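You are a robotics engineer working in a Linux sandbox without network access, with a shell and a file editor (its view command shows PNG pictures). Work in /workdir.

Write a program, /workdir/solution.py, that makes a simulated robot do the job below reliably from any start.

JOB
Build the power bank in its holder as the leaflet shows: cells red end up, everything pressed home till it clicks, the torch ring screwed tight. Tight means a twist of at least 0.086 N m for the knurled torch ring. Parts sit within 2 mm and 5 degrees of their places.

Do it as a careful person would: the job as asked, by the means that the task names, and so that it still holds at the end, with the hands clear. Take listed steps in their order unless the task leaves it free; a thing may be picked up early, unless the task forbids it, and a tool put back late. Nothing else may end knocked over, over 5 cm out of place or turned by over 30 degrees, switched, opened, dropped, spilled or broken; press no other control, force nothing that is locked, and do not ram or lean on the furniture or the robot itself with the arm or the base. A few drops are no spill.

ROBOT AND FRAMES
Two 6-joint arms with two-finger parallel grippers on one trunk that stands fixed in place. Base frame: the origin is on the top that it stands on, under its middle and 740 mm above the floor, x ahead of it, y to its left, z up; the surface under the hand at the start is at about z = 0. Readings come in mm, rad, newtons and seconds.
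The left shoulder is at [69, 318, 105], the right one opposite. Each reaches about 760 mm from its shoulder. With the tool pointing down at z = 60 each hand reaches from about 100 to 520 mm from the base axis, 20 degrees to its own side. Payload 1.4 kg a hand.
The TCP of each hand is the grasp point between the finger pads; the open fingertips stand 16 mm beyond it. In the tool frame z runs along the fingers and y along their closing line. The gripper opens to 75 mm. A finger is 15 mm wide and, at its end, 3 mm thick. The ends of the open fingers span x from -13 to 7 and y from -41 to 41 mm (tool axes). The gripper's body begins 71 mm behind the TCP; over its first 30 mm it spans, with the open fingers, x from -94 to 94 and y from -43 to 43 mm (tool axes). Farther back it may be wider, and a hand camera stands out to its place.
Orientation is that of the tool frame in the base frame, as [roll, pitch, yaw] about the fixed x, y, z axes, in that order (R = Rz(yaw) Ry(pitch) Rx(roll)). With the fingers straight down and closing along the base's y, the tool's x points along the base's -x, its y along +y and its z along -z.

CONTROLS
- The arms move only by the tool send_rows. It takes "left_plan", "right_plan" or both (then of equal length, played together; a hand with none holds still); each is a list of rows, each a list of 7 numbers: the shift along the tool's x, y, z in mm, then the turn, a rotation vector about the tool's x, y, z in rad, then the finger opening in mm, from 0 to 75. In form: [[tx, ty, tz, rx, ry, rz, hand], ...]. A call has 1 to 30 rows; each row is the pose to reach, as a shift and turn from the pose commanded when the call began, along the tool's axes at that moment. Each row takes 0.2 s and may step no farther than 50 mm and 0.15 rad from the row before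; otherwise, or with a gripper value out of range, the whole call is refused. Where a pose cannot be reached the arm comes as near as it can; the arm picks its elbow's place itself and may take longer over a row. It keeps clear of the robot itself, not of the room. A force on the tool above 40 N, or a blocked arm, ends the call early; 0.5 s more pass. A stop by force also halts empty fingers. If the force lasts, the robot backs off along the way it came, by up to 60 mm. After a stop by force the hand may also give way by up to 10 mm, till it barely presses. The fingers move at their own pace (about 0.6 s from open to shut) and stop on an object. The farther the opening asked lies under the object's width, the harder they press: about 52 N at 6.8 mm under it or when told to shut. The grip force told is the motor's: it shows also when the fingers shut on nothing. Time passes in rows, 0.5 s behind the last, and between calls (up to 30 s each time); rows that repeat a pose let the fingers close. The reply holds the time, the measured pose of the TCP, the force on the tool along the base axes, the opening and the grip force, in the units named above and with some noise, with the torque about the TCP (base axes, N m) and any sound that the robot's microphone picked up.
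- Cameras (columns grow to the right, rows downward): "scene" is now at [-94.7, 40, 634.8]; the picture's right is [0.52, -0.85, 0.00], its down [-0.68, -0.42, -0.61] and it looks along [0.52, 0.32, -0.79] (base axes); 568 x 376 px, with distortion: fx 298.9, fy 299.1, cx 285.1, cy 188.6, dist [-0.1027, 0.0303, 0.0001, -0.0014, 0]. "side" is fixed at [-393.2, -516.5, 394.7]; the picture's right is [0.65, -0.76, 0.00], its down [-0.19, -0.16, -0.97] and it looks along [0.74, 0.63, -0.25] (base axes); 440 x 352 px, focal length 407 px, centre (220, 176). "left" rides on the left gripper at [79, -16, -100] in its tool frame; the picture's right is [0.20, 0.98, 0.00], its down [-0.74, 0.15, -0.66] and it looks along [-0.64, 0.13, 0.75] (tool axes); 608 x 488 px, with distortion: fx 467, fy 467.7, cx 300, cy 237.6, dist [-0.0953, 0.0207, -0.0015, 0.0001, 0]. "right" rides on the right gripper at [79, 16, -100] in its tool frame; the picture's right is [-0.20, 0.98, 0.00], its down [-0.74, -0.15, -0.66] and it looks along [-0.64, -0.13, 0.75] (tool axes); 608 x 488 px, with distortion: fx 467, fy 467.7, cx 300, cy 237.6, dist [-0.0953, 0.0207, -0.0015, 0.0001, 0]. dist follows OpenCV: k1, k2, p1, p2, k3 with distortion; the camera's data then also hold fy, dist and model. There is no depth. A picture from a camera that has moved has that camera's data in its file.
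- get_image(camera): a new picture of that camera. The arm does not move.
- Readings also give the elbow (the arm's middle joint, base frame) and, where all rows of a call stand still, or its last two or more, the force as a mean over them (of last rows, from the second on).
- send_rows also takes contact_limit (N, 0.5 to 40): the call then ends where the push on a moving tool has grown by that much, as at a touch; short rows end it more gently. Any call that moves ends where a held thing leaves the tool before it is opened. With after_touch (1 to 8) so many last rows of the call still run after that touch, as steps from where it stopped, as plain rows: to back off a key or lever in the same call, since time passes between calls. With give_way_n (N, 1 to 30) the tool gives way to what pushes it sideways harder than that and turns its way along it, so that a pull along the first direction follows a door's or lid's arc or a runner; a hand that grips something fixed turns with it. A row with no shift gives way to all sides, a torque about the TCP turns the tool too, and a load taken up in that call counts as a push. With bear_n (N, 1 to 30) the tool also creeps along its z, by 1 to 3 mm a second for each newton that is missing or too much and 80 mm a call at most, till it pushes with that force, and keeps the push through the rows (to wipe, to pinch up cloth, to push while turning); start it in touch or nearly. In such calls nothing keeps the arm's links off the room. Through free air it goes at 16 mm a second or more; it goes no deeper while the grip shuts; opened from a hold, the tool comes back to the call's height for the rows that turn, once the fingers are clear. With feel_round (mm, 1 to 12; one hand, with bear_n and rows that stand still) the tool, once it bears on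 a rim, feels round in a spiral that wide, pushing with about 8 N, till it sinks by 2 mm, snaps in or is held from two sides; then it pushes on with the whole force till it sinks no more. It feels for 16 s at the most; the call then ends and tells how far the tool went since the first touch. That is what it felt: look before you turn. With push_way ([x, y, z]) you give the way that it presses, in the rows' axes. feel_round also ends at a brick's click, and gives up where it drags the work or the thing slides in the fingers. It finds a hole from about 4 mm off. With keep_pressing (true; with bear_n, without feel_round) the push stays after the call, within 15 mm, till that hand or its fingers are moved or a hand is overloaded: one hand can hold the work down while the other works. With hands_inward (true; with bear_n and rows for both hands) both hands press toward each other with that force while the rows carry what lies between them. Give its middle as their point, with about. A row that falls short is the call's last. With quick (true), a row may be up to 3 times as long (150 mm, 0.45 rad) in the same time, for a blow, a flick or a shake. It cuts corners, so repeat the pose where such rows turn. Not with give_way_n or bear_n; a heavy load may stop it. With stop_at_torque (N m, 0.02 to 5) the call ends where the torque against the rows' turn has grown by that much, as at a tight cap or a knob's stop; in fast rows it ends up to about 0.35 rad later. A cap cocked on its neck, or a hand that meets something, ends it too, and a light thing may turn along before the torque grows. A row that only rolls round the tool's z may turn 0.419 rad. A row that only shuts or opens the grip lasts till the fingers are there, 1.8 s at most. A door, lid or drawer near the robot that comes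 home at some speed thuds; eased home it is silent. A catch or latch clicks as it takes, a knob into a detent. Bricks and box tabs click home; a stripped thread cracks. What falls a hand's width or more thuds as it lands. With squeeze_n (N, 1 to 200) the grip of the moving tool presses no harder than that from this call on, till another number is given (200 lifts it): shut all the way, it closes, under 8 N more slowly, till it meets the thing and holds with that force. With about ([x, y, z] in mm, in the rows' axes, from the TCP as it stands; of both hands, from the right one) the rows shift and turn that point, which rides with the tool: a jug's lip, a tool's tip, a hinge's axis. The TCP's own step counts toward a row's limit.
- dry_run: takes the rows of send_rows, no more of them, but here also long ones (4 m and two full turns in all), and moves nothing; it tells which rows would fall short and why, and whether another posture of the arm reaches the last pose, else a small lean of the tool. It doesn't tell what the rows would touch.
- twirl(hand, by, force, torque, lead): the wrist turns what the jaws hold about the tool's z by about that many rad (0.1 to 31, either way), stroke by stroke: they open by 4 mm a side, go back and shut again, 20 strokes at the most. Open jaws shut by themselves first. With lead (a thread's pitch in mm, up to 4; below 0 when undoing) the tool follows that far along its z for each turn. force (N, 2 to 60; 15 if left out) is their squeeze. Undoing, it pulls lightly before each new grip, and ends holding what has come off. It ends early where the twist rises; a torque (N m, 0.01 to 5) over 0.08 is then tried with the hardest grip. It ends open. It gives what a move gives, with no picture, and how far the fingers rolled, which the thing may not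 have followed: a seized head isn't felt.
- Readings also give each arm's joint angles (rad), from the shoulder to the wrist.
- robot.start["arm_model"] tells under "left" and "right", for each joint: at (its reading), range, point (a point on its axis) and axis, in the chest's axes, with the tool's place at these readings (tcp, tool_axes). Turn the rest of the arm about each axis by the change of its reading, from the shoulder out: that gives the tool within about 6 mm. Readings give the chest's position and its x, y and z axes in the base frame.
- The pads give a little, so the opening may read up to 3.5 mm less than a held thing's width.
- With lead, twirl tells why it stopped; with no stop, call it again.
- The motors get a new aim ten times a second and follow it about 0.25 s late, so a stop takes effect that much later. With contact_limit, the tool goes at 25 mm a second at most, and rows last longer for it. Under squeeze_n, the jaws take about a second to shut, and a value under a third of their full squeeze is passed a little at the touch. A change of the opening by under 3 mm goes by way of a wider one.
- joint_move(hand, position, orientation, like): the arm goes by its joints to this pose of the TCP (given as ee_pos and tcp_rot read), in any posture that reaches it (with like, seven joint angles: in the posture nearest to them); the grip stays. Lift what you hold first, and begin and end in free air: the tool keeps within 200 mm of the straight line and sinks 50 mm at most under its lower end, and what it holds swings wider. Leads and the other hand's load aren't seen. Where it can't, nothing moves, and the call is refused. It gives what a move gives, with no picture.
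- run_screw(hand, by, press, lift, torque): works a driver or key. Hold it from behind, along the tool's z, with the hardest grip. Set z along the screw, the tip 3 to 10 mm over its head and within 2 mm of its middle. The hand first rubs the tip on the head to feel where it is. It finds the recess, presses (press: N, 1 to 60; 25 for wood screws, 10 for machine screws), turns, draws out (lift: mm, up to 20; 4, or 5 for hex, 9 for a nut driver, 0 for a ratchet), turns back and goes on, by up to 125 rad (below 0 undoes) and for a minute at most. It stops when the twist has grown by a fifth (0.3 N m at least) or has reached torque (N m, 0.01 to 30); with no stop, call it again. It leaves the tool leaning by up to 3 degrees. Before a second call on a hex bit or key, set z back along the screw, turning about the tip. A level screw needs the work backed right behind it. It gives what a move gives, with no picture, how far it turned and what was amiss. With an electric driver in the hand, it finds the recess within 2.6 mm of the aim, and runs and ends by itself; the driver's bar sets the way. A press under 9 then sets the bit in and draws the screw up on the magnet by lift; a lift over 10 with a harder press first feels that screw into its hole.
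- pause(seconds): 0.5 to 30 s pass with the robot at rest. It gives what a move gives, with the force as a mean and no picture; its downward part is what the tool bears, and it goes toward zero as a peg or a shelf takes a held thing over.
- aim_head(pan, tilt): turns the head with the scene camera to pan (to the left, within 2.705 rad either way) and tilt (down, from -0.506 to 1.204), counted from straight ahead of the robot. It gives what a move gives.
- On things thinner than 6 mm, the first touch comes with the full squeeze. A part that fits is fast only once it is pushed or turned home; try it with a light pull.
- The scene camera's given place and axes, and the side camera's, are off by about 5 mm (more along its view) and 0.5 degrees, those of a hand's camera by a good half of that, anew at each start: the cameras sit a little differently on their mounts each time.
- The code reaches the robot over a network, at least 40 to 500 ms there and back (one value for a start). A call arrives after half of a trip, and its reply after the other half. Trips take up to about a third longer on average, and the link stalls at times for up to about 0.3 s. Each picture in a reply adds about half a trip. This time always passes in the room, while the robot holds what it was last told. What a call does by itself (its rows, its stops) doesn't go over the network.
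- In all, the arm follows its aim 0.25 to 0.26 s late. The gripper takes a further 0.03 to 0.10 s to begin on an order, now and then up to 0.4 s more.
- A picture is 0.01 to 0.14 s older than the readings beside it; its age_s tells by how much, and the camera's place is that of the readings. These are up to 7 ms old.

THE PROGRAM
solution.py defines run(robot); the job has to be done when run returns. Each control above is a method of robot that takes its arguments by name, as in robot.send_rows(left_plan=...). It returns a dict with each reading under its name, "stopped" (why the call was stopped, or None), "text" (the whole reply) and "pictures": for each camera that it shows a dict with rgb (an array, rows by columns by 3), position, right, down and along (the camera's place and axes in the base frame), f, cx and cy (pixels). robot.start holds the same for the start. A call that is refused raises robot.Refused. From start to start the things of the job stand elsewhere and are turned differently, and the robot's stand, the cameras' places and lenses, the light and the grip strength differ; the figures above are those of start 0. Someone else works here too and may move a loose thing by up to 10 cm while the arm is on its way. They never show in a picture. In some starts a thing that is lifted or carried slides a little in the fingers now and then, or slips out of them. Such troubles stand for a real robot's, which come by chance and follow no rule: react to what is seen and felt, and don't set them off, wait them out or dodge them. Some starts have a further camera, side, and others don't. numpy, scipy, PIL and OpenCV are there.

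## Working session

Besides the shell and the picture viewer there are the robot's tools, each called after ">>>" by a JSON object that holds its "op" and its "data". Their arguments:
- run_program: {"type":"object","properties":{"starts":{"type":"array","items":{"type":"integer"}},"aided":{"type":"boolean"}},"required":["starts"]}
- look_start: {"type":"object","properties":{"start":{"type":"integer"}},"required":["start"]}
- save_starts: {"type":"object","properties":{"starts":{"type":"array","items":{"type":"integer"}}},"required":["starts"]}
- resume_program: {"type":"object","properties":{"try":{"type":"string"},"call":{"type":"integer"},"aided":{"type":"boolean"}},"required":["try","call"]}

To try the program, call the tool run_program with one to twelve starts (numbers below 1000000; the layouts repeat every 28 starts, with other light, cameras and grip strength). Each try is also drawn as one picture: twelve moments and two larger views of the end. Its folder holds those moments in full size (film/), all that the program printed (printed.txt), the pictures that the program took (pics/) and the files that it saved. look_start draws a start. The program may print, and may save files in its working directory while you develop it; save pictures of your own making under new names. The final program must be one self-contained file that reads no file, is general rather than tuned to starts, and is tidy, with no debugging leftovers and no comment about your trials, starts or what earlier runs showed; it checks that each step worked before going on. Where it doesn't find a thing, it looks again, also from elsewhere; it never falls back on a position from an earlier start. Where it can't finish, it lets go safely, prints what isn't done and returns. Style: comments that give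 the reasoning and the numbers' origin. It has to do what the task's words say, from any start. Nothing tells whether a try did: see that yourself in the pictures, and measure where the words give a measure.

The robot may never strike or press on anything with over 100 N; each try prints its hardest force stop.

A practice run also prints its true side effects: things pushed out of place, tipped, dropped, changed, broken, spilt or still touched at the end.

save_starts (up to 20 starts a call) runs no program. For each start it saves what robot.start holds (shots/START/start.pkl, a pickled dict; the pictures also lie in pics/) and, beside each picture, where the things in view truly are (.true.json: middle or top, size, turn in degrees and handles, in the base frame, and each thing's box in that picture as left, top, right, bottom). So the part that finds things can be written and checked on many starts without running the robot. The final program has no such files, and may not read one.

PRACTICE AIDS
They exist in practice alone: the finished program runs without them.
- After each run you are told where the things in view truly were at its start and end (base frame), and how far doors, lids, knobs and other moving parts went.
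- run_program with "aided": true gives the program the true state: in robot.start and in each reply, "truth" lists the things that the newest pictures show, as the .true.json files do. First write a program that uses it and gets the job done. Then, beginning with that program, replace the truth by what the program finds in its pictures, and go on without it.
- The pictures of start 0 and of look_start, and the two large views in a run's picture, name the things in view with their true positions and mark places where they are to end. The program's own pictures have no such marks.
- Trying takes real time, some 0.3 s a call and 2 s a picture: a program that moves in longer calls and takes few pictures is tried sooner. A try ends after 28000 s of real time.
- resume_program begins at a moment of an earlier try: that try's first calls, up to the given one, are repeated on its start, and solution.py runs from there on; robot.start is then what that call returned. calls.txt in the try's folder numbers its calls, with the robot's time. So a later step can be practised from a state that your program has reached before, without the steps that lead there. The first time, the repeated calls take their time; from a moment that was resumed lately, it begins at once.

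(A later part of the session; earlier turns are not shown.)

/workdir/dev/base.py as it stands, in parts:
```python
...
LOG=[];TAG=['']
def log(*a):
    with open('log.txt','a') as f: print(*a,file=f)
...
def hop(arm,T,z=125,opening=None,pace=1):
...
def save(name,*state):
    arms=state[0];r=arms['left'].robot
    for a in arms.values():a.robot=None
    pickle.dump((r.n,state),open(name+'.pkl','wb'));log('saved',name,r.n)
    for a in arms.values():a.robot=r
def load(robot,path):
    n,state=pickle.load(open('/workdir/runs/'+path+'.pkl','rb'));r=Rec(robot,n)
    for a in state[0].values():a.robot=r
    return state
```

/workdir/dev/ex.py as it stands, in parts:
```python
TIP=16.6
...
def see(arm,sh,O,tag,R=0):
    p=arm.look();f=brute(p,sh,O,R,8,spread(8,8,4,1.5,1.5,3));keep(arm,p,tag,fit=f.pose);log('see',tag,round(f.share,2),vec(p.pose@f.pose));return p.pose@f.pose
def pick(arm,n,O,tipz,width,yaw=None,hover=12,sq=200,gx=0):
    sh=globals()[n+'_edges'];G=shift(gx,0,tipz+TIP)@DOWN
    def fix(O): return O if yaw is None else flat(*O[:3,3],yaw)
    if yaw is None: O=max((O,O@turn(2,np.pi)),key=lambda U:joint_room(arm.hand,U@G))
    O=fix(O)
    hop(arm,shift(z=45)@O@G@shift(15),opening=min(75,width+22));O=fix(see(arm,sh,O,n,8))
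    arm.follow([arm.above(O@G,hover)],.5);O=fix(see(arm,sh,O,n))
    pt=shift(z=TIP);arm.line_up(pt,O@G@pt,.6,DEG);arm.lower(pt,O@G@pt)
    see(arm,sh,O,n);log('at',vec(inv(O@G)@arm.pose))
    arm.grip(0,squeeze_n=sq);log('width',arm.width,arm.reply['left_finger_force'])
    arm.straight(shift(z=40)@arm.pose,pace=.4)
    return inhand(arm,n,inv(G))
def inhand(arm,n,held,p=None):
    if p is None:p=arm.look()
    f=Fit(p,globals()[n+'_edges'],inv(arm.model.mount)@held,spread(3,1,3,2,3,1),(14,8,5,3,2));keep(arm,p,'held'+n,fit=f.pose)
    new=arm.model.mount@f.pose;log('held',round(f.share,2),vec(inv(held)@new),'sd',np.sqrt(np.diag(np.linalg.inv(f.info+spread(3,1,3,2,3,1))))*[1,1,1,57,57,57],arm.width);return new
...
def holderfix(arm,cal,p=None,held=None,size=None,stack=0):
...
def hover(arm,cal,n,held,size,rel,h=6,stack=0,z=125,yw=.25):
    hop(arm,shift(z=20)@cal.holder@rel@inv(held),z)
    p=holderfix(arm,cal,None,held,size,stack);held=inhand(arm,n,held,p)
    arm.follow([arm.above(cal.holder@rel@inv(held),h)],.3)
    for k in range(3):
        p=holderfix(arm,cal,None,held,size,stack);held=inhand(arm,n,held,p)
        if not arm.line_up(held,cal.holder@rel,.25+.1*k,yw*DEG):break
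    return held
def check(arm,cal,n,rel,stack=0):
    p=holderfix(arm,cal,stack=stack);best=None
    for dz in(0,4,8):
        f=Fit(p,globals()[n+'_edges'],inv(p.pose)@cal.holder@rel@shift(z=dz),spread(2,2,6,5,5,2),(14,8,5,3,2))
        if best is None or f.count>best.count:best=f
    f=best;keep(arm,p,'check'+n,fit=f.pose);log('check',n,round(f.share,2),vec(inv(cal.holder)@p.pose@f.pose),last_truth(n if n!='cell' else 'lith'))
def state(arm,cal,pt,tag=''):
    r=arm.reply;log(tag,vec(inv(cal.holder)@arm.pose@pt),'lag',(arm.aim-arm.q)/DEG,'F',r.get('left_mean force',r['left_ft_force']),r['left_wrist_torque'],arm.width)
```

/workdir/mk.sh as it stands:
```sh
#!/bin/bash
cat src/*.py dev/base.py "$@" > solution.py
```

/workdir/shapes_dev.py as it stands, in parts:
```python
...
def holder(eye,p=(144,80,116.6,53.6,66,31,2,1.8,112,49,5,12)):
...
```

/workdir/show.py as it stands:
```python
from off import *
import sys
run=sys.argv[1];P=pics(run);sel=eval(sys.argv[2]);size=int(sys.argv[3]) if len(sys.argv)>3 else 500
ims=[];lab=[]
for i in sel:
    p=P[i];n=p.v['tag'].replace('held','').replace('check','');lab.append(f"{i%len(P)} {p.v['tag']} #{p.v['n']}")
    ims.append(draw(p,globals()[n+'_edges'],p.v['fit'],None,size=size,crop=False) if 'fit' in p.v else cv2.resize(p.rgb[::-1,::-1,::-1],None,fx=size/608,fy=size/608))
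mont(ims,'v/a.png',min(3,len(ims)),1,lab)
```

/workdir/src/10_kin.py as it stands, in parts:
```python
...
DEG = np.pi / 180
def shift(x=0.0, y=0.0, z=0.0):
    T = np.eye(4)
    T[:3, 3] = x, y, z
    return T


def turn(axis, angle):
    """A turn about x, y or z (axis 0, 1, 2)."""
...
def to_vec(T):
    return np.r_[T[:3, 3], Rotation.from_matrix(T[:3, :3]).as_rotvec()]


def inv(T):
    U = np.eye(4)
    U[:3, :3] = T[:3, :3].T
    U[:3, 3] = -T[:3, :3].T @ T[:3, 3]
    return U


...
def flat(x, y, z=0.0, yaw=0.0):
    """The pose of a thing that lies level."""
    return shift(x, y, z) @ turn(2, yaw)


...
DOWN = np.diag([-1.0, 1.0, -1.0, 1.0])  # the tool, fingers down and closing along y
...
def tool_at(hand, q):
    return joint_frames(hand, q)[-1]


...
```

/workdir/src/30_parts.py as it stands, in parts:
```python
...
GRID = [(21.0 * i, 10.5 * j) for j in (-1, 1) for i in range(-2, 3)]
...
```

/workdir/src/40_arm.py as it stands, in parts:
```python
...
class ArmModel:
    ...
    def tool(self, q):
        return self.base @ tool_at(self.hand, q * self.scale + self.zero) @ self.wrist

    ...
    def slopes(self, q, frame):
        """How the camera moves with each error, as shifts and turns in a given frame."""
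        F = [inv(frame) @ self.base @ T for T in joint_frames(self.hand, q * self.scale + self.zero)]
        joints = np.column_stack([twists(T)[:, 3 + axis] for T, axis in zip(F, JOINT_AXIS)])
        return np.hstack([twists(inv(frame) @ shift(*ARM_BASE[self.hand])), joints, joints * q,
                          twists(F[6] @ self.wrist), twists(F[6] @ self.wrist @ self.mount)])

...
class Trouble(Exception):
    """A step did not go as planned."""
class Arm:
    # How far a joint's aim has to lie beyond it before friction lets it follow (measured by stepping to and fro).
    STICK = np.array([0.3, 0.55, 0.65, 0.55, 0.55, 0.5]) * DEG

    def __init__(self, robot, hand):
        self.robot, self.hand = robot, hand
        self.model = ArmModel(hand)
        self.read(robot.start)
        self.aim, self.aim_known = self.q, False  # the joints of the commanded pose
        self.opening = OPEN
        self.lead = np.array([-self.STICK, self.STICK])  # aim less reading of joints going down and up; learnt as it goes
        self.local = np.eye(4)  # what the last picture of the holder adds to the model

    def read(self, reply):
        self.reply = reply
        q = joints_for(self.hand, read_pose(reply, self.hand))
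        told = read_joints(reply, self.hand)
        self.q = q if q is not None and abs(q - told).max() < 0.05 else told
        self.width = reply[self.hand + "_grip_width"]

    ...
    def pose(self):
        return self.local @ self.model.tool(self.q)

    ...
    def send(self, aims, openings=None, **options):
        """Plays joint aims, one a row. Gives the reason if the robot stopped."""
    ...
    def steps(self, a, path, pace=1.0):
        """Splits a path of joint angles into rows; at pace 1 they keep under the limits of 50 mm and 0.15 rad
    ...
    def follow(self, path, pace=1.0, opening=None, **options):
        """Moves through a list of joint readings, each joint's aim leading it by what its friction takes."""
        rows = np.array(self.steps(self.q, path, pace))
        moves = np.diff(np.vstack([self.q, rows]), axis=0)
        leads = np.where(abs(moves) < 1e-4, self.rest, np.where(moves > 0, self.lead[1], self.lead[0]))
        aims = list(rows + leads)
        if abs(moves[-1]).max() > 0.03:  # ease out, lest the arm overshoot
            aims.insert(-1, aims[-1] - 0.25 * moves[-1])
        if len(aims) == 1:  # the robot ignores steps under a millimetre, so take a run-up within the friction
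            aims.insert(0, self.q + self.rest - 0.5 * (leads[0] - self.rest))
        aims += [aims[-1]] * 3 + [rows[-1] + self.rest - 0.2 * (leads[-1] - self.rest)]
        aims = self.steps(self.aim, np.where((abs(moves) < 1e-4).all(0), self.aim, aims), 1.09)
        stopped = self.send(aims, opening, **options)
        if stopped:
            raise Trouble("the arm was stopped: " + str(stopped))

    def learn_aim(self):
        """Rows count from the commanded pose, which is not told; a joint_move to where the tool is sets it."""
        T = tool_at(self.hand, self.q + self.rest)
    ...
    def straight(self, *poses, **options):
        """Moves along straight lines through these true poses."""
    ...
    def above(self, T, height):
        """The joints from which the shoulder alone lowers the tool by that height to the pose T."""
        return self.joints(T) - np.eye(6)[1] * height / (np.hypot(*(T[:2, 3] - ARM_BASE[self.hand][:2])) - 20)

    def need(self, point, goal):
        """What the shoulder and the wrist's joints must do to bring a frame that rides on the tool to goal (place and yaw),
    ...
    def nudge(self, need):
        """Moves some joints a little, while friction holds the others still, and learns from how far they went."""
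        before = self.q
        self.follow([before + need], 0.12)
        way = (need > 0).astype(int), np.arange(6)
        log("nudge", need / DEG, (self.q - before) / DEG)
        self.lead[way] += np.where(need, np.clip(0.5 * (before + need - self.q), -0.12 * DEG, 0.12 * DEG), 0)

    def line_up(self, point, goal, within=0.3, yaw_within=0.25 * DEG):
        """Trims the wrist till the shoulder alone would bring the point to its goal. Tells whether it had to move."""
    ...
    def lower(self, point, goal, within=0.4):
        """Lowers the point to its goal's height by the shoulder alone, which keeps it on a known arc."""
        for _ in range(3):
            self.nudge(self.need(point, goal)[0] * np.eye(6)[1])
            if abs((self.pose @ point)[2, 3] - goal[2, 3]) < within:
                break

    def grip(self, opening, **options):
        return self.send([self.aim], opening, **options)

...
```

View /workdir/v/a.png

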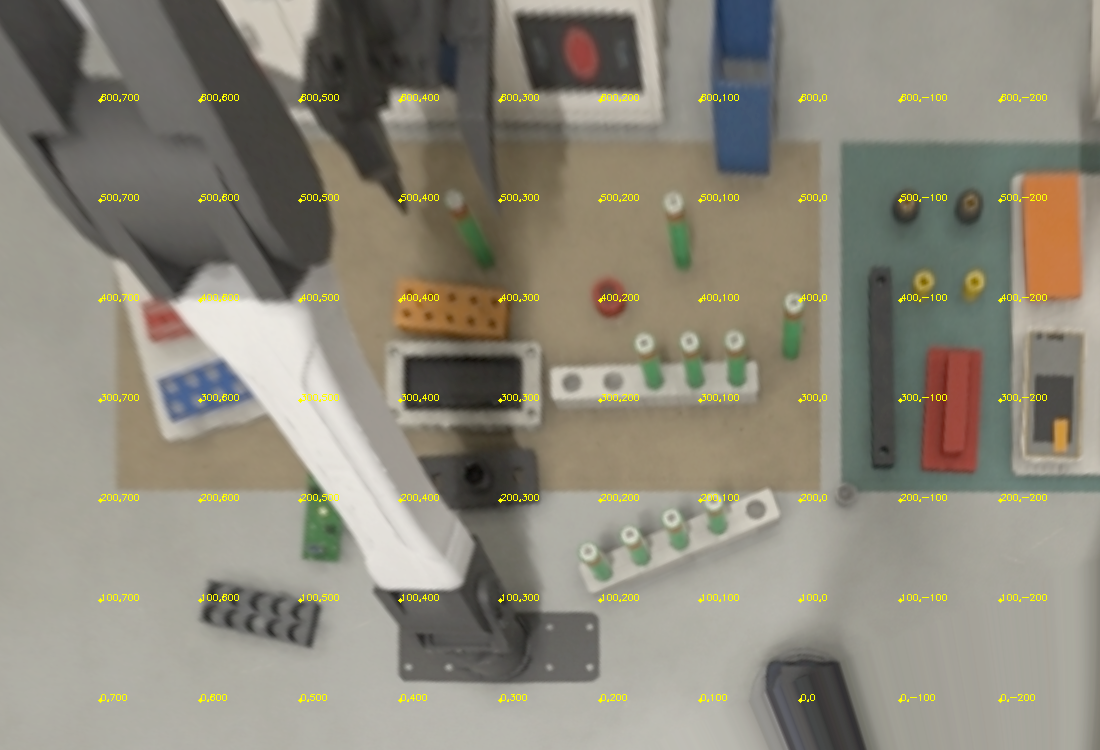

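```bash
cd /workdir && python3 - <<'E'
s=open('src/40_arm.py').read()
s=s.replace('''        if stopped:
            raise Trouble("the arm was stopped: " + str(stopped))

    def learn_aim''','''        if stopped:
            raise Trouble("the arm was stopped: " + str(stopped))
        LOG[-1][3]['follow'] = (rows[-1], self.q, moves[-1], leads[-1], self.hand)

    def learn_aim''')
open('src/40_arm.py','w').write(s)
E
cat > dev/e2.py <<'E'
def main(robot):
    arms,cal,held=load(robot,'011_start0/s3');arm=arms['left'];pt=shift(z=TIP)
    hop(arm,flat(300,300,120)@DOWN)
    o=inv(tool_at('left',arm.aim))
    def P(r,z,pitch,yaw,b=0): return flat(60,300,0,b*DEG)@shift(r,0,z)@turn(1,-pitch*DEG)@turn(2,yaw*DEG)@DOWN
    rows=[]
    for yaw in(0,45,90,-90):
        rows+=[P(240,25,0,yaw),P(40,25,0,yaw),P(240,25,0,yaw)]
    r=arm.robot.dry_run(left_plan=[[*to_vec(o@T).tolist(),60.] for T in rows]);log(r['text'])
    held=pick(arm,'grey',flat(184,348,0,67*DEG),4.5,44,gx=10)
    held=hover(arm,cal,'grey',held,(107,44,10),shift(z=18))
    save('s1',arms,cal,held)
    arm.lower(held,cal.holder@shift(z=14));state(arm,cal,held)
    p=holderfix(arm,cal,None,held,(107,44,10));held=inhand(arm,'grey',held,p);state(arm,cal,held)
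    arm.grip(52);arm.straight(shift(z=45)@arm.pose@shift(20));check(arm,cal,'grey',shift(z=12),23)
    save('s2',arms,cal,held)
E
./mk.sh dev/ex.py dev/e2.py
```

```text
(no output)
```

>>> {"op": "resume_program", "data": {"try": "011_start0", "call": 68, "aided": true}}

```text
start 0: the program ran to its end; ended at 162 s after 33 calls; force stops 0; side effects: none; picture: runs/012_start0/film.png
truly, at the start (base frame, mm): blue contact plate middle [378.0, 539.0, 13.0], turned -83.0 degrees; red contact plate middle [451.0, 546.0, 13.0], turned -87.0 degrees; torch reflector middle [549.0, 168.0, 5.0], turned 77.0 degrees; grey cell spacer middle [184.0, 348.0, 5.0], turned -113.0 degrees; lithium cell middle [266.0, 230.0, 33.0], turned 7.0 degrees; lithium cell middle [261.0, 136.0, 37.0], turned -43.0 degrees; lithium cell middle [261.0, 96.0, 37.0], turned 4.0 degrees; lithium cell middle [261.0, 56.0, 37.0], turned 51.0 degrees; lithium cell middle [160.0, -40.0, 33.0], turned -10.0 degrees; lithium cell middle [404.0, 355.0, 33.0], turned 62.0 degrees; lithium cell middle [362.0, 174.0, 37.0], turned 68.0 degrees; lithium cell middle [373.0, 136.0, 37.0], turned 115.0 degrees; lithium cell middle [385.0, 97.0, 37.0], turned 162.0 degrees; lithium cell middle [396.0, 59.0, 37.0], turned -151.0 degrees; orange cell spacer middle [156.0, 134.0, 8.0], turned 58.0 degrees; power bank board middle [198.0, 473.0, 7.0], turned 143.0 degrees
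truly, at the end (base frame, mm): blue contact plate middle [315.0, 329.0, 12.0], turned -90.0 degrees; red contact plate middle [451.0, 546.0, 13.0], turned -87.0 degrees; torch reflector middle [549.0, 168.0, 5.0], turned 77.0 degrees; grey cell spacer middle [314.0, 329.0, 19.0], turned -90.0 degrees; lithium cell middle [266.0, 230.0, 33.0], turned 7.0 degrees; lithium cell middle [261.0, 136.0, 37.0], turned -43.0 degrees; lithium cell middle [261.0, 96.0, 37.0], turned 4.0 degrees; lithium cell middle [261.0, 56.0, 37.0], turned 51.0 degrees; lithium cell middle [160.0, -40.0, 33.0], turned -10.0 degrees; lithium cell middle [404.0, 355.0, 33.0], turned 62.0 degrees; lithium cell middle [362.0, 174.0, 37.0], turned 68.0 degrees; lithium cell middle [373.0, 136.0, 37.0], turned 115.0 degrees; lithium cell middle [385.0, 97.0, 37.0], turned 162.0 degrees; lithium cell middle [396.0, 59.0, 37.0], turned -151.0 degrees; orange cell spacer middle [156.0, 134.0, 8.0], turned 58.0 degrees; power bank board middle [198.0, 473.0, 7.0], turned 143.0 degrees
```

```bash
cd /workdir; grep -v nudge runs/012_start0/log.txt | cut -c1-700
```

```text
   # 70 dry_run {'left hand would fall short': "row 2, 3, 5, 6, 8, 9, 11, 12 (row 2: the arm would meet the robot's body; short by 123.0 mm and 0.0 rad; another posture of the arm reaches the last pose)"}
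left hand would fall short: row 2, 3, 5, 6, 8, 9, 11, 12 (row 2: the arm would meet the robot's body; short by 123.0 mm and 0.0 rad; another posture of the arm reaches the last pose)
see grey 0.97 [185.23 350.49   0.17   0.08   0.06  66.65]
see grey 0.96 [185.48 350.55   0.29   0.05  -0.02  66.59]
lined 5 [-0.04  0.2   0.1 ]
see grey 0.94 [184.98 351.     0.41   0.06   0.13  66.87]
at [ 0.54  0.36  0.26  0.1   0.09 -0.16]
width 43.0 52.1
held 0.89 [ 0.76  0.01  0.4   0.12 -0.02  0.13] sd [0.08 0.04 0.12 0.19 0.09 0.05] 43.0
holder 1.0 35 [-0.56 -0.23  0.16  0.   -0.   -0.15] sd [0.72 0.04 0.16 0.1  0.14 0.09]
held 0.91 [-0.01  0.04  0.05  0.08  0.11  0.02] sd [0.08 0.04 0.12 0.19 0.09 0.05] 43.0
holder 0.97 34 [-0.31  0.08 -0.02  0.02 -0.05 -0.12] sd [0.67 0.04 0.13 0.11 0.13 0.09]
held 0.95 [-0.12 -0.07  0.17 -0.03  0.07 -0.03] sd [0.08 0.04 0.12 0.18 0.09 0.05] 43.0
lined 2 [ 0.11 -0.18  0.11]
holder 0.98 39 [ 0.53  0.17 -0.2  -0.04 -0.16  0.  ] sd [0.22 0.04 0.12 0.11 0.1  0.07]
held 0.95 [-0.11  0.02  0.19  0.07  0.11  0.01] sd [0.07 0.04 0.11 0.18 0.08 0.05] 43.0
lined 2 [-0.15  0.09 -0.01]
holder 0.93 39 [ 0.71  0.22 -0.18 -0.08 -0.17  0.03] sd [0.22 0.04 0.12 0.11 0.1  0.08]
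held 0.89 [-0.02  0.02  0.03  0.06  0.02  0.01] sd [0.08 0.04 0.12 0.19 0.09 0.05] 43.0
lined 0 [0.1  0.18 0.  ]
saved s1 94
 [-0.5   0.19 15.6   0.92  0.64 -0.06] lag [-0.19  0.27  0.04 -0.25  0.11  0.02] F [-0.9, -0.8, 1.4] [0.08, -0.01, -0.03] 43.0
holder 0.98 51 [ 0.42  0.07  0.    0.03 -0.05  0.09] sd [0.19 0.03 0.11 0.1  0.1  0.07]
held 0.97 [-0.05 -0.03  0.08 -0.06  0.02  0.01] sd [0.08 0.04 0.11 0.18 0.08 0.04] 43.0
 [-0.35  0.32 15.51  0.77  0.56 -0.1 ] lag [-0.19  0.27  0.04 -0.25  0.11  0.02] F [-0.9, -0.8, 1.4] [0.08, -0.01, -0.03] 43.0
holder 1.0 90 [-0.13  0.16  0.15 -0.06 -0.03 -0.07] sd [0.18 0.04 0.15 0.09 0.09 0.06]
check grey 0.99 [-0.88  0.38 14.9  -0.03  0.39  0.03] [('grey c', [314.0, 329.0, 19.0], -90.0, 0)]
saved s2 101
```

```bash
cd /workdir && python3 - <<'E'
s=open('src/40_arm.py').read()
s=s.replace('''    def grip(self''','''    def push(self, forces, point, start=None):
        """Presses with a point of the tool: one force (N, base axes) a row. Each joint's aim is set beyond it by just
        what gives its share of the force, so that the soft wrist neither folds nor shoves sideways."""
        start = self.q if start is None else start
        J = self.model.slopes(start, shift(*(self.model.tool(start) @ point)[:3, 3]))[:3, 6:12] / 1000
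        aims = start + self.rest + np.array(forces, float) @ J / self.STIFFNESS
        return self.send(self.steps(self.aim, aims))

    def grip(self''')
s=s.replace('''0.55, 0.5]) * DEG
''','''0.55, 0.5]) * DEG
    STIFFNESS = np.array([90, 90, 90, 10, 10, 10])  # N m per rad, measured by pressing on the holder
''')
open('src/40_arm.py','w').write(s)
E
cat >> dev/ex.py <<'E'
def press(arm,cal,x,y,z,F=20,stack=0,yaw=0,opening=0):
    pt=shift(z=TIP);goal=lambda dz=0:cal.holder@flat(x,y,z+dz,yaw)@DOWN
    arm.follow([arm.above(goal()@inv(pt),8)],.4,opening=opening)
    arm.line_up(pt,goal(),1.2,3*DEG);arm.nudge(arm.need(pt,goal(-2))[0]*np.eye(6)[1]);state(arm,cal,pt,'touch');q=arm.q
    for f in np.atleast_1d(F):
        arm.push([(0,0,-f*k) for k in(.4,.7,1,1,1)],pt,q);state(arm,cal,pt,f)
    arm.push([(0,0,-f/2),(0,0,-3),(0,0,-3)],pt,q);state(arm,cal,pt,'eased')
E
cat > dev/e2.py <<'E'
def main(robot):
    arms,cal,held=load(robot,'012_start0/s2');arm=arms['left'];pt=shift(z=TIP)
    press(arm,cal,10.5,0,24.7,[5,10,15,20,25])
    arm.straight(shift(z=45)@arm.pose@shift(20),opening=75);check(arm,cal,'grey',shift(z=12),23)
    save('s3',arms,cal,held)
    held=pick(arm,'cell',flat(406,355),56,18,yaw=60*DEG,hover=14)
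    x,y=GRID[0]
    held=hover(arm,cal,'cell',held,(18,18,65),shift(x,y,23),stack=23,yw=1)
    save('s1',arms,cal,held)
    arm.lower(held,cal.holder@shift(x,y,18));state(arm,cal,held)
    p=holderfix(arm,cal,None,held,(18,18,65),23);held=inhand(arm,'cell',held,p);state(arm,cal,held)
    arm.grip(30);arm.straight(shift(z=25)@arm.pose);check(arm,cal,'cell',shift(x,y,12),23)
    save('s2',arms,cal,held)
E
./mk.sh dev/ex.py dev/e2.py
```

```text
(no output)
```

>>> {"op": "resume_program", "data": {"try": "012_start0", "call": 101, "aided": true}}

```text
start 0: the program ran to its end; ended at 239 s after 48 calls; force stops 0; side effects: none; picture: runs/013_start0/film.png
truly, at the start (base frame, mm): blue contact plate middle [378.0, 539.0, 13.0], turned -83.0 degrees; red contact plate middle [451.0, 546.0, 13.0], turned -87.0 degrees; torch reflector middle [549.0, 168.0, 5.0], turned 77.0 degrees; grey cell spacer middle [184.0, 348.0, 5.0], turned -113.0 degrees; lithium cell middle [266.0, 230.0, 33.0], turned 7.0 degrees; lithium cell middle [261.0, 136.0, 37.0], turned -43.0 degrees; lithium cell middle [261.0, 96.0, 37.0], turned 4.0 degrees; lithium cell middle [261.0, 56.0, 37.0], turned 51.0 degrees; lithium cell middle [160.0, -40.0, 33.0], turned -10.0 degrees; lithium cell middle [404.0, 355.0, 33.0], turned 62.0 degrees; lithium cell middle [362.0, 174.0, 37.0], turned 68.0 degrees; lithium cell middle [373.0, 136.0, 37.0], turned 115.0 degrees; lithium cell middle [385.0, 97.0, 37.0], turned 162.0 degrees; lithium cell middle [396.0, 59.0, 37.0], turned -151.0 degrees; orange cell spacer middle [156.0, 134.0, 8.0], turned 58.0 degrees; power bank board middle [198.0, 473.0, 7.0], turned 143.0 degrees
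truly, at the end (base frame, mm): blue contact plate middle [315.0, 329.0, 12.0], turned -90.0 degrees; red contact plate middle [451.0, 546.0, 13.0], turned -87.0 degrees; torch reflector middle [549.0, 168.0, 5.0], turned 77.0 degrees; grey cell spacer middle [315.0, 330.0, 18.0], turned -90.0 degrees; lithium cell middle [266.0, 230.0, 33.0], turned 7.0 degrees; lithium cell middle [261.0, 136.0, 37.0], turned -43.0 degrees; lithium cell middle [261.0, 96.0, 37.0], turned 4.0 degrees; lithium cell middle [261.0, 56.0, 37.0], turned 51.0 degrees; lithium cell middle [160.0, -40.0, 33.0], turned -10.0 degrees; lithium cell middle [326.0, 288.0, 50.0], turned 92.0 degrees; lithium cell middle [362.0, 174.0, 37.0], turned 68.0 degrees; lithium cell middle [373.0, 136.0, 37.0], turned 115.0 degrees; lithium cell middle [385.0, 97.0, 37.0], turned 162.0 degrees; lithium cell middle [396.0, 59.0, 37.0], turned -151.0 degrees; orange cell spacer middle [156.0, 134.0, 8.0], turned 58.0 degrees; power bank board middle [198.0, 473.0, 7.0], turned 143.0 degrees
```

```bash
cd /workdir; grep -v nudge runs/013_start0/log.txt | cut -c1-300; python3 show.py 013_start0 "[1,4,5,-4,-3,-1]" 450
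```

```text
lined 1 [ 0.31  0.53 -0.06]
   # 104 send_rows {'heard': 'snap'}
touch [ 11.52   0.61  22.97  -0.03 179.94   0.27] lag [-0.24  0.   -0.31  0.15  0.02  0.34] F [0.3, -0.4, 0.1] [0.02, -0.09, 0.05] 0.0
5 [ 12.18   0.4   22.49  -0.03 179.71   0.28] lag [ 0.03  0.9   0.68 -0.13  0.94  0.05] F [2.03, -1.03, 5.37] [0.04, 0.13, 0.02] 0.0
10 [ 12.52   0.61  22.1   -0.03 179.6    0.37] lag [ 0.04  1.62  1.34 -0.49  2.    0.05] F [0.18, -0.52, 8.96] [0.05, 0.1, 0.01] 0.0
15 [ 12.65   0.61  21.81  -0.03 179.48   0.37] lag [ 0.09  2.38  1.99 -0.81  3.09  0.  ] F [2.39, 1.16, 13.67] [-0.01, 0.15, -0.06] 0.0
20 [ 13.45   1.04  21.31  -0.12 179.49   0.56] lag [-0.08  3.02  2.69 -1.21  4.24  0.12] F [1.95, -1.19, 17.62] [0.07, 0.12, 0.05] 0.0
25 [ 13.47   1.14  21.02  -0.03 179.43   0.56] lag [-0.05  3.78  3.33 -1.53  5.38  0.15] F [1.79, -0.02, 21.01] [0.01, 0.05, -0.01] 0.0
eased [ 12.41   0.48  22.56  -0.03 179.94   0.08] lag [-0.19  0.63  0.34  0.1   0.72  0.27] F [2.4, -0.6, 3.4] [0.09, -0.01, 0.07] 0.0
holder 1.0 115 [ 0.63 -0.01 -0.23 -0.05 -0.06 -0.01] sd [0.15 0.03 0.14 0.09 0.09 0.04]
check grey 0.99 [-0.35  0.24 13.69 -0.07  0.47  0.05] [('grey c', [315.0, 330.0, 18.0], -90.0, 0)]
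saved s3 112
see cell 0.93 [406.23 353.86   2.75   0.48  -0.56  60.  ]
see cell 0.95 [406.06 355.25   2.54   0.53  -0.67  60.  ]
lined 5 [ 0.31  0.46 -0.05]
see cell 0.93 [406.11 354.39   2.09   0.46  -0.6   60.  ]
at [ 0.57  0.12 -0.19 -0.31 -0.51 -0.07]
width 16.6 51.7
held 0.84 [ 0.24 -0.95 -2.75 -0.95 -0.04  0.  ] sd [0.25 0.1  0.65 0.11 0.17 0.99] 16.6
holder 0.98 98 [-1.67  0.54  0.29 -0.03  0.03 -0.15] sd [0.1  0.04 0.18 0.1  0.09 0.05]
held 0.97 [-1.49 -0.27  2.76  0.04 -0.12 -0.  ] sd [0.17 0.09 0.41 0.1  0.13 0.99] 16.6
holder 1.0 101 [ 0.02 -0.36 -0.03 -0.14  0.11  0.14] sd [0.09 0.04 0.16 0.1  0.08 0.05]
held 0.91 [ 0.05  0.1   0.16  0.14 -0.12 -0.  ] sd [0.19 0.1  0.47 0.11 0.15 0.99] 16.6
lined 5 [ 0.54 -1.02  0.37]
holder 1.0 101 [-0.33  0.03  0.15 -0.06  0.19  0.09] sd [0.09 0.05 0.15 0.1  0.08 0.05]
held 0.95 [-0.11 -0.17  0.49 -0.12 -0.17 -0.  ] sd [0.18 0.1  0.43 0.11 0.14 0.99] 16.6
lined 3 [-0.09  0.05  0.33]
holder 1.0 103 [-0.58 -0.37  0.29 -0.18  0.1   0.05] sd [0.09 0.04 0.15 0.09 0.08 0.05]
held 0.91 [ 0.25  0.22 -0.72  0.15  0.18  0.  ] sd [0.19 0.09 0.45 0.1  0.15 0.99] 16.6
lined 1 [-0.2  -0.24  0.23]
saved s1 142
 [-42.25 -10.38  19.07   0.82  -0.25  -0.34] lag [ 0.09  0.27 -0.07  0.09  0.04  0.08] F [0.3, 0.2, 0.8] [0.05, 0.01, -0.05] 16.6
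holder 1.0 90 [-0.21  0.07 -0.08 -0.02 -0.02  0.06] sd [0.09 0.05 0.16 0.1  0.08 0.05]
held 0.88 [ 0.8   0.27  1.35  0.39 -1.39 -0.  ] sd [0.22 0.1  0.6  0.11 0.16 0.99] 16.6
 [-41.71 -10.5   20.89   1.07  -1.52  -0.37] lag [ 0.09  0.27 -0.07  0.09  0.04  0.08] F [0.3, 0.2, 0.8] [0.05, 0.01, -0.05] 16.6
holder 1.0 98 [-0.31 -0.03  0.12 -0.    0.04 -0.09] sd [0.09 0.05 0.17 0.1  0.08 0.06]
check cell 0.92 [-41.57 -10.47  19.93   1.03  -0.8    0.  ] [('lithiu', [326.0, 288.0, 50.0], 92.0, 1)]
saved s2 149
```

View /workdir/v/a.png

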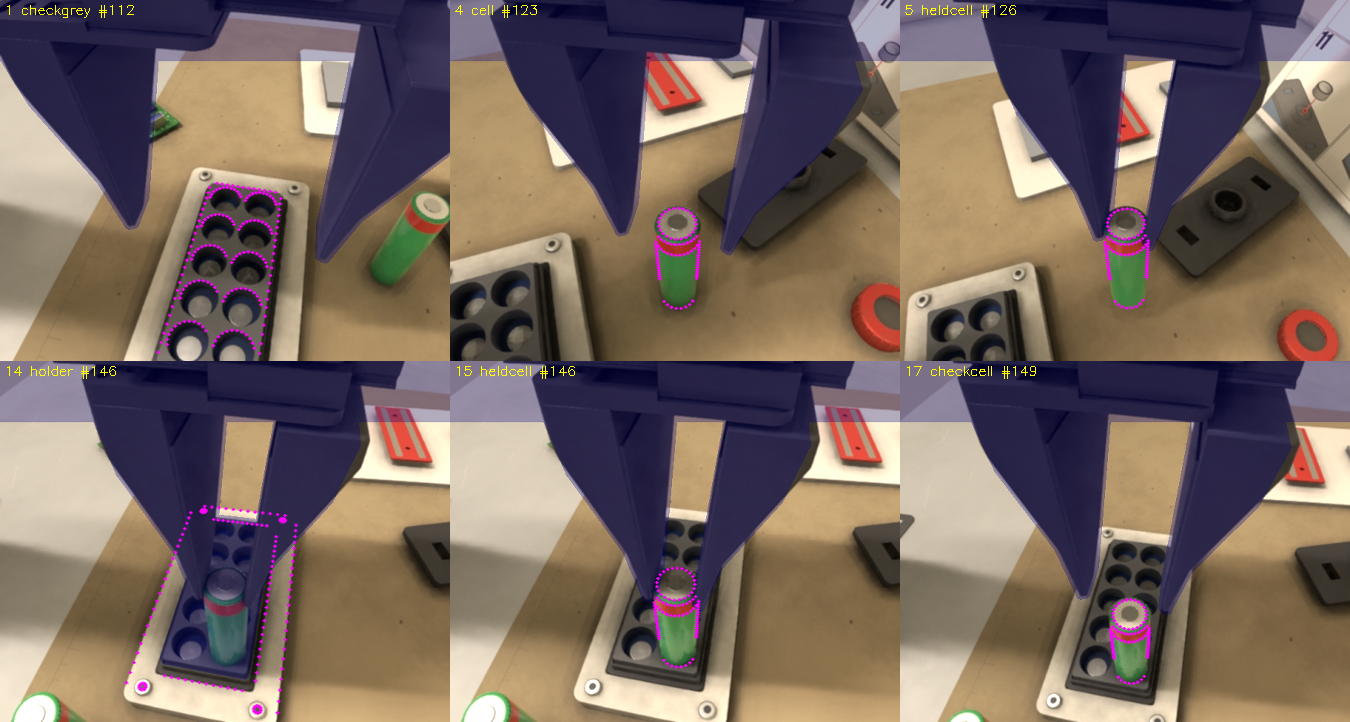

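```bash
cd /workdir && python3 - <<'E'
s=open('dev/ex.py').read()
s=s.replace("arm.line_up(pt,O@G@pt,.6,DEG);arm.lower(pt,O@G@pt)\n    see(arm,sh,O,n);log(","arm.line_up(pt,O@G@pt,1.2,2*DEG);arm.lower(pt,O@G@pt,.8)\n    log(")
s=s.replace("    for k in range(3):\n        p=holderfix","    for k in range(2):\n        p=holderfix").replace(".25+.1*k",".4+.1*k")
s=s.replace("    p=holderfix(arm,cal,None,held,size,stack);held=inhand(arm,n,held,p)\n    arm.follow","    arm.follow")
open('dev/ex.py','w').write(s)
E
cat > dev/e2.py <<'E'
def main(robot):
    arms,cal,held=load(robot,'013_start0/s2');arm=arms['left'];pt=shift(z=TIP)
    x,y=GRID[0]
    press(arm,cal,x+2,y,83,[4,8,12,16,20])
    arm.straight(shift(z=25)@arm.pose,opening=40);check(arm,cal,'cell',shift(x,y,12),23)
    C=[(266,230,0),(261,136,4),(261,96,4),(261,56,4),(362,174,4),(373,136,4),(385,97,4),(396,59,4),(160,-40,0)]
    offs=[(.8,0),(0,1.2),(1.6,0),(0,-2),(-1.2,0),(0,1.6),(0,0),(0,0),(0,0)]
    for i,(c,o) in enumerate(zip(C,offs)):
        x,y=GRID[i+1];log('=== cell',i+1,o)
        held=pick(arm,'cell',flat(*c),55,18,yaw=np.arctan2(c[1]-300,c[0]-60)+60*DEG,hover=14)
        held=hover(arm,cal,'cell',held,(18,18,65),shift(x+o[0],y+o[1],25),stack=23,yw=1,z=160)
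        arm.lower(held,cal.holder@shift(x,y,21),1);state(arm,cal,held,'low')
        p=holderfix(arm,cal,None,held,(18,18,65),23);held=inhand(arm,'cell',held,p);state(arm,cal,held,'low')
        if (arm.pose@held)[2,3]>23.5:
            log('MISSED');held=hover(arm,cal,'cell',held,(18,18,65),shift(x,y,25),stack=23,yw=1,z=0);arm.lower(held,cal.holder@shift(x,y,21),1);state(arm,cal,held,'low')
        z=(arm.pose@held)[2,3]+63
        arm.grip(24);arm.straight(shift(z=16)@arm.pose);check(arm,cal,'cell',shift(x,y,14),23)
        press(arm,cal,x+2,y,z,[8,16])
        arm.straight(shift(z=25)@arm.pose,opening=40)
        save(f'c{i+1}',arms,cal,held)
E
./mk.sh dev/ex.py dev/e2.py
```

```text
(no output)
```

>>> {"op": "resume_program", "data": {"try": "013_start0", "call": 149, "aided": true}}

```text
start 0: the program ran to its end; ended at 741 s after 292 calls; force stops 0; side effects: none; picture: runs/014_start0/film.png
truly, at the start (base frame, mm): blue contact plate middle [378.0, 539.0, 13.0], turned -83.0 degrees; red contact plate middle [451.0, 546.0, 13.0], turned -87.0 degrees; torch reflector middle [549.0, 168.0, 5.0], turned 77.0 degrees; grey cell spacer middle [184.0, 348.0, 5.0], turned -113.0 degrees; lithium cell middle [266.0, 230.0, 33.0], turned 7.0 degrees; lithium cell middle [261.0, 136.0, 37.0], turned -43.0 degrees; lithium cell middle [261.0, 96.0, 37.0], turned 4.0 degrees; lithium cell middle [261.0, 56.0, 37.0], turned 51.0 degrees; lithium cell middle [160.0, -40.0, 33.0], turned -10.0 degrees; lithium cell middle [404.0, 355.0, 33.0], turned 62.0 degrees; lithium cell middle [362.0, 174.0, 37.0], turned 68.0 degrees; lithium cell middle [373.0, 136.0, 37.0], turned 115.0 degrees; lithium cell middle [385.0, 97.0, 37.0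], turned 162.0 degrees; lithium cell middle [396.0, 59.0, 37.0], turned -151.0 degrees; orange cell spacer middle [156.0, 134.0, 8.0], turned 58.0 degrees; power bank board middle [198.0, 473.0, 7.0], turned 143.0 degrees
truly, at the end (base frame, mm): red contact plate middle [451.0, 546.0, 13.0], turned -87.0 degrees; torch reflector middle [549.0, 168.0, 5.0], turned 77.0 degrees; grey cell spacer middle [315.0, 330.0, 18.0], turned -90.0 degrees; lithium cell middle [329.0, 308.0, 46.0], turned 56.0 degrees; lithium cell middle [329.0, 329.0, 46.0], turned 27.0 degrees; lithium cell middle [310.0, 409.0, 21.0], turned -23.0 degrees; lithium cell middle [326.0, 372.0, 45.0], turned 131.0 degrees; lithium cell middle [160.0, -40.0, 33.0], turned -10.0 degrees; lithium cell middle [328.0, 287.0, 46.0], turned 92.0 degrees; lithium cell middle [305.0, 288.0, 45.0], turned 121.0 degrees; lithium cell middle [309.0, 308.0, 53.0], turned 171.0 degrees; lithium cell middle [304.0, 329.0, 46.0], turned -136.0 degrees; lithium cell middle [312.0, 348.0, 54.0], turned 150.0 degrees; orange cell spacer middle [156.0, 134.0, 8.0], turned 58.0 degrees; power bank board middle [198.0, 473.0, 7.0], turned 143.0 degrees; blue metal sleeve middle [497.0, 54.0, 40.0], turned -102.0 degrees
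Traceback (most recent call last):
  File "solution.py", line 743, in run
    try: main(robot)
         ~~~~^^^^^^^
  File "solution.py", line 858, in main
    held=hover(arm,cal,'cell',held,(18,18,65),shift(x+o[0],y+o[1],25),stack=23,yw=1,z=160)
  File "solution.py", line 827, in hover
    hop(arm,shift(z=20)@cal.holder@rel@inv(held),z)
    ~~~^^^^^^^^^^^^^^^^^^^^^^^^^^^^^^^^^^^^^^^^^^^^
  File "solution.py", line 768, in hop
    arm.follow([arm.joints(U) for U in path[0]+path[1][::-1]+[T]],pace,opening)
    ~~~~~~~~~~^^^^^^^^^^^^^^^^^^^^^^^^^^^^^^^^^^^^^^^^^^^^^^^^^^^^^^^^^^^^^^^^^
  File "solution.py", line 636, in follow
    raise Trouble("the arm was stopped: " + str(stopped))
sol.Trouble: the arm was stopped: stopped in row 15 (left hand): the held thing left the tool; the commanded pose is now the measured one
ck=23,yw=1,z=160)
  File "solution.py", line 827, in hover
    hop(arm,shift(z=20)@cal.holder@rel@inv(held),z)
    ~~~^^^^^^^^^^^^^^^^^^^^^^^^^^^^^^^^^^^^^^^^^^^^
  File "solution.py", line 768, in hop
    arm.follow([arm.joints(U) for U in path[0]+path[1][::-1]+[T]],pace,opening)
    ~~~~~~~~~~^^^^^^^^^^^^^^^^^^^^^^^^^^^^^^^^^^^^^^^^^^^^^^^^^^^^^^^^^^^^^^^^^
  File "solution.py", line 636, in follow
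    raise Trouble("the arm was stopped: " + str(stopped))
sol.Trouble: the arm was stopped: stopped in row 15 (left hand): the held thing left the tool; the commanded pose is now the measured one
```

```bash
cd /workdir; grep -E "===|#|^low|MISS|^[0-9]|touch|saved|^check" runs/014_start0/log.txt | sed -E 's/lag \[[^]]*\]//; s/ +/ /g' | cut -c1-110
```

```text
touch [ -40.76 -9.36 82.02 -0.2 -179.95 -0.51] F [-4.1, -0.1, 0.1] [0.04, -0.11, -0.04] 0.0
4 [-39.71 -9.88 81.74 0.1 179.82 0.43] F [1.36, 0.07, 4.91] [0.0, -0.01, 0.02] 0.0
8 [-39.02 -9.07 80.65 -0.06 179.83 0.98] F [-1.73, -0.33, 6.02] [0.07, -0.02, 0.03] 0.0
 # 155 send_rows {'heard': 'snap'}
12 [-38.86 -5.92 76.68 0.15 179.68 2.24] F [-0.37, -0.09, 7.8] [-0.04, 0.03, 0.0] 0.0
16 [-38.43 -5.89 76.39 -0.03 179.57 2.42] F [-0.14, -1.03, 11.43] [0.0, 0.02, -0.01] 0.0
20 [-39.58 -6. 76.01 0.32 179.45 2.42] F [-0.11, 0.43, 14.81] [-0.04, 0.06, -0.03] 0.0
check cell 0.9 [-40.29 -10.52 15.91 2.09 -2.37 -0.01] [('lithiu', [327.0, 288.0, 46.0], 92.0, 2)]
=== cell 1 (0.8, 0)
low [-20.34 -11.52 24.86 0.32 1.12 -0.01] F [2.7, 0.9, 6.3] [0.17, 0.12, 0.0] 16.7
low [-20.47 -11.78 24.61 0.1 1.05 -0.04] F [2.7, 0.9, 6.3] [0.17, 0.12, 0.0] 16.7
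MISSED
low [-21.72 -10.43 20.57 0.48 0.2 0.29] F [0.6, 0.4, 1.0] [0.05, 0.0, 0.01] 16.6
check cell 0.75 [-19.91 -10.52 20.45 0.46 -1.09 -0. ] [('lithiu', [325.0, 309.0, 51.0], 56.0, 0), ('lithiu', [
touch [ -19.12 -10.33 82.66 0.24 -179.72 -0.29] F [0.7, -0.7, 2.3] [0.05, 0.04, 0.03] 0.0
8 [ -17.87 -7.78 79.1 0.29 -179.9 -1.56] F [0.62, -0.6, 5.77] [-0.02, 0.0, 0.01] 0.0
 # 200 send_rows {'heard': 'snap'}
16 [-17.4 -6.09 76.55 -0.27 179.81 2.57] F [1.38, -0.13, 11.98] [-0.02, 0.07, -0.01] 0.0
saved c1 202
=== cell 2 (0, 1.2)
low [ -0.8 -11.13 21.39 -0.16 0.78 -0.15] F [4.0, 1.1, 1.2] [-0.03, 0.01, -0.03] 17.1
low [ 0.34 -11.07 20.54 -0.14 0.33 0.01] F [4.0, 1.1, 1.2] [-0.03, 0.01, -0.03] 17.1
check cell 0.78 [ 0.81 -11.06 21.01 -0.11 0.09 0. ] [('lithiu', [325.0, 309.0, 46.0], 56.0, 2), ('lithiu', [32
touch [ 2.18 -10.61 83.01 0.17 -179.68 -0.03] F [4.0, 0.3, 2.0] [0.04, 0.02, 0.02] 0.0
8 [ 3.2 -9.62 81.62 0.34 -179.78 -0.51] F [0.32, -0.49, 6.86] [-0.01, -0.04, 0.02] 0.0
 # 233 send_rows {'heard': 'snap'}
16 [ 4.09 -6.98 76.71 -0.11 179.85 2.33] F [0.73, -0.23, 10.52] [-0.05, 0.05, 0.04] 0.0
saved c2 235
=== cell 3 (1.6, 0)
low [ 22.56 -10.97 28.74 3.48 -1.51 -0.12] F [3.8, 0.8, 11.0] [0.18, 0.18, -0.04] 16.9
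low [ 21.41 -10.47 26.12 3.26 1.82 -0.14] F [3.8, 0.8, 11.0] [0.18, 0.18, -0.04] 16.9
MISSED
low [ 20.72 -12.25 29.35 -0.48 -2.66 -0.31] F [1.9, 1.0, 10.7] [0.22, 0.09, -0.02] 16.9
check cell 0.65 [ 24.7 -12.13 23.9 -0.11 -8.38 0.01] [('lithiu', [325.0, 310.0, 45.0], 56.0, 1), ('lithiu', [3
touch [ 22.92 -8.51 83.67 -0.03 -179.43 -3.03] F [3.8, 1.6, -0.7] [-0.03, 0.02, 0.04] 16.8
8 [ 23.98 -7.46 81.42 -0.04 -179.67 -3.86] F [-2.0, -0.66, 6.83] [0.03, -0.03, -0.02] 16.8
16 [ 24.6 -7.45 80.93 0.14 -179.78 -3.96] F [1.97, 0.37, 15.24] [-0.09, 0.03, 0.01] 16.8
saved c3 285
=== cell 4 (0, -2)
low [ 41.91 -12.35 22.89 1.11 1.15 0.22] F [-1.9, -0.6, 2.9] [0.16, -0.05, 0.03] 16.9
low [ 40.66 -13.42 23.74 0.69 1.26 0.09] F [-1.9, -0.6, 2.9] [0.16, -0.05, 0.03] 16.9
MISSED
low [ 40.93 -10.71 19.89 1.06 0.19 -0.11] F [-1.6, -0.5, 0.2] [-0.03, -0.05, -0.02] 16.9
check cell 0.86 [ 42.31 -10.41 19.7 1.13 -0.43 0. ] [('lithiu', [325.0, 309.0, 46.0], 56.0, 1), ('lithiu', [32
touch [ 42.95 -10.66 82.08 0.27 -179.45 -0.77] F [-1.0, 0.0, 1.0] [0.04, -0.03, -0.03] 0.0
8 [ 43.83 -10.01 79.31 0.24 -179.47 -1.59] F [-2.13, -0.8, 4.72] [-0.07, -0.04, 0.0] 0.0
 # 332 send_rows {'heard': 'snap'}
16 [ 44.43 -8.02 76.45 0.39 -179.54 -2.58] F [1.42, 0.29, 13.01] [0.03, -0.01, 0.02] 0.0
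saved c4 334
=== cell 5 (-1.2, 0)
low [-42.78 11.17 20.64 1.24 0.57 0.28] F [4.5, 2.3, 0.4] [0.0, 0.01, -0.02] 16.7
low [-41.55 11.24 19.59 1.58 -0.35 0.21] F [4.5, 2.3, 0.4] [0.0, 0.01, -0.02] 16.7
check cell 0.88 [-42.15 10.04 21.13 1.23 -0.24 0. ] [('lithiu', [325.0, 309.0, 45.0], 56.0, 1), ('lithiu', [32
touch [ -40.38 8.89 82.12 -0.04 -179.64 -0.14] F [1.8, 0.9, 1.9] [0.02, 0.01, 0.01] 0.1
8 [ -39.6 9.15 81.25 -0.05 -179.91 -0.52] F [-0.33, -0.2, 5.82] [-0.01, -0.04, 0.0] 0.1
 # 366 send_rows {'heard': 'snap'}
16 [-38.73 12.83 76.59 -0.09 179.84 2.06] F [2.03, -0.08, 12.17] [0.11, 0.05, 0.0] 0.1
saved c5 368
=== cell 6 (0, 1.6)
low [-20.94 12.72 21.25 -3.61 8.16 0.03] F [-1.8, -1.3, -0.3] [0.02, 0.05, 0.05] 16.8
low [-24.05 12.01 18.72 -4.66 12.09 -0.26] F [-1.8, -1.3, -0.3] [0.02, 0.05, 0.05] 16.8
check cell 0.57 [-27.49 13.17 25.26 5.97 5.1 -0. ] [('lithiu', [326.0, 309.0, 45.0], 56.0, 0), ('lithiu', [326
touch [ -21.22 5.57 86.16 0.26 -178.91 1.92] F [1.7, 0.4, 4.6] [0.0, 0.04, -0.01] 0.0
8 [ -19.98 5.58 85.77 0.61 -179.07 1.83] F [1.51, 0.35, 7.76] [-0.05, 0.06, 0.01] 0.0
16 [ -19.3 4.63 84.8 0.62 -179.42 1.99] F [0.47, -0.42, 12.47] [-0.14, 0.13, -0.02] 0.0
saved c6 399
=== cell 7 (0, 0)
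low [ 0.59 10.95 20.51 1.37 0.04 0.14] F [2.8, 1.4, -0.5] [-0.05, 0.08, -0.01] 16.7
low [-0.49 10.37 20.87 1.04 0.41 0.08] F [2.8, 1.4, -0.5] [-0.05, 0.08, -0.01] 16.7
check cell 0.65 [ 0.84 10.88 21.23 1.52 -0.97 -0.01] [('lithiu', [329.0, 308.0, 46.0], 56.0, 7), ('lithiu', [3
touch [ 2.47 10.91 83.16 -0.25 179.93 0.55] F [0.1, -0.9, -0.8] [0.05, -0.04, 0.0] 0.0
8 [ 2.85 11.68 81.9 -0.07 179.65 1.02] F [-0.22, -0.05, 6.28] [-0.03, 0.01, -0.02] 0.0
 # 426 send_rows {'heard': 'snap'}
16 [ 3.96 14.71 76.96 -0.39 179.52 2.74] F [-0.56, -0.49, 9.23] [-0.08, 0.05, -0.04] 0.0
saved c7 428
=== cell 8 (0, 0)
 # 441 send_rows {'stopped': 'stopped in row 15 (left hand): the held thing left the tool; the commanded pose 
```

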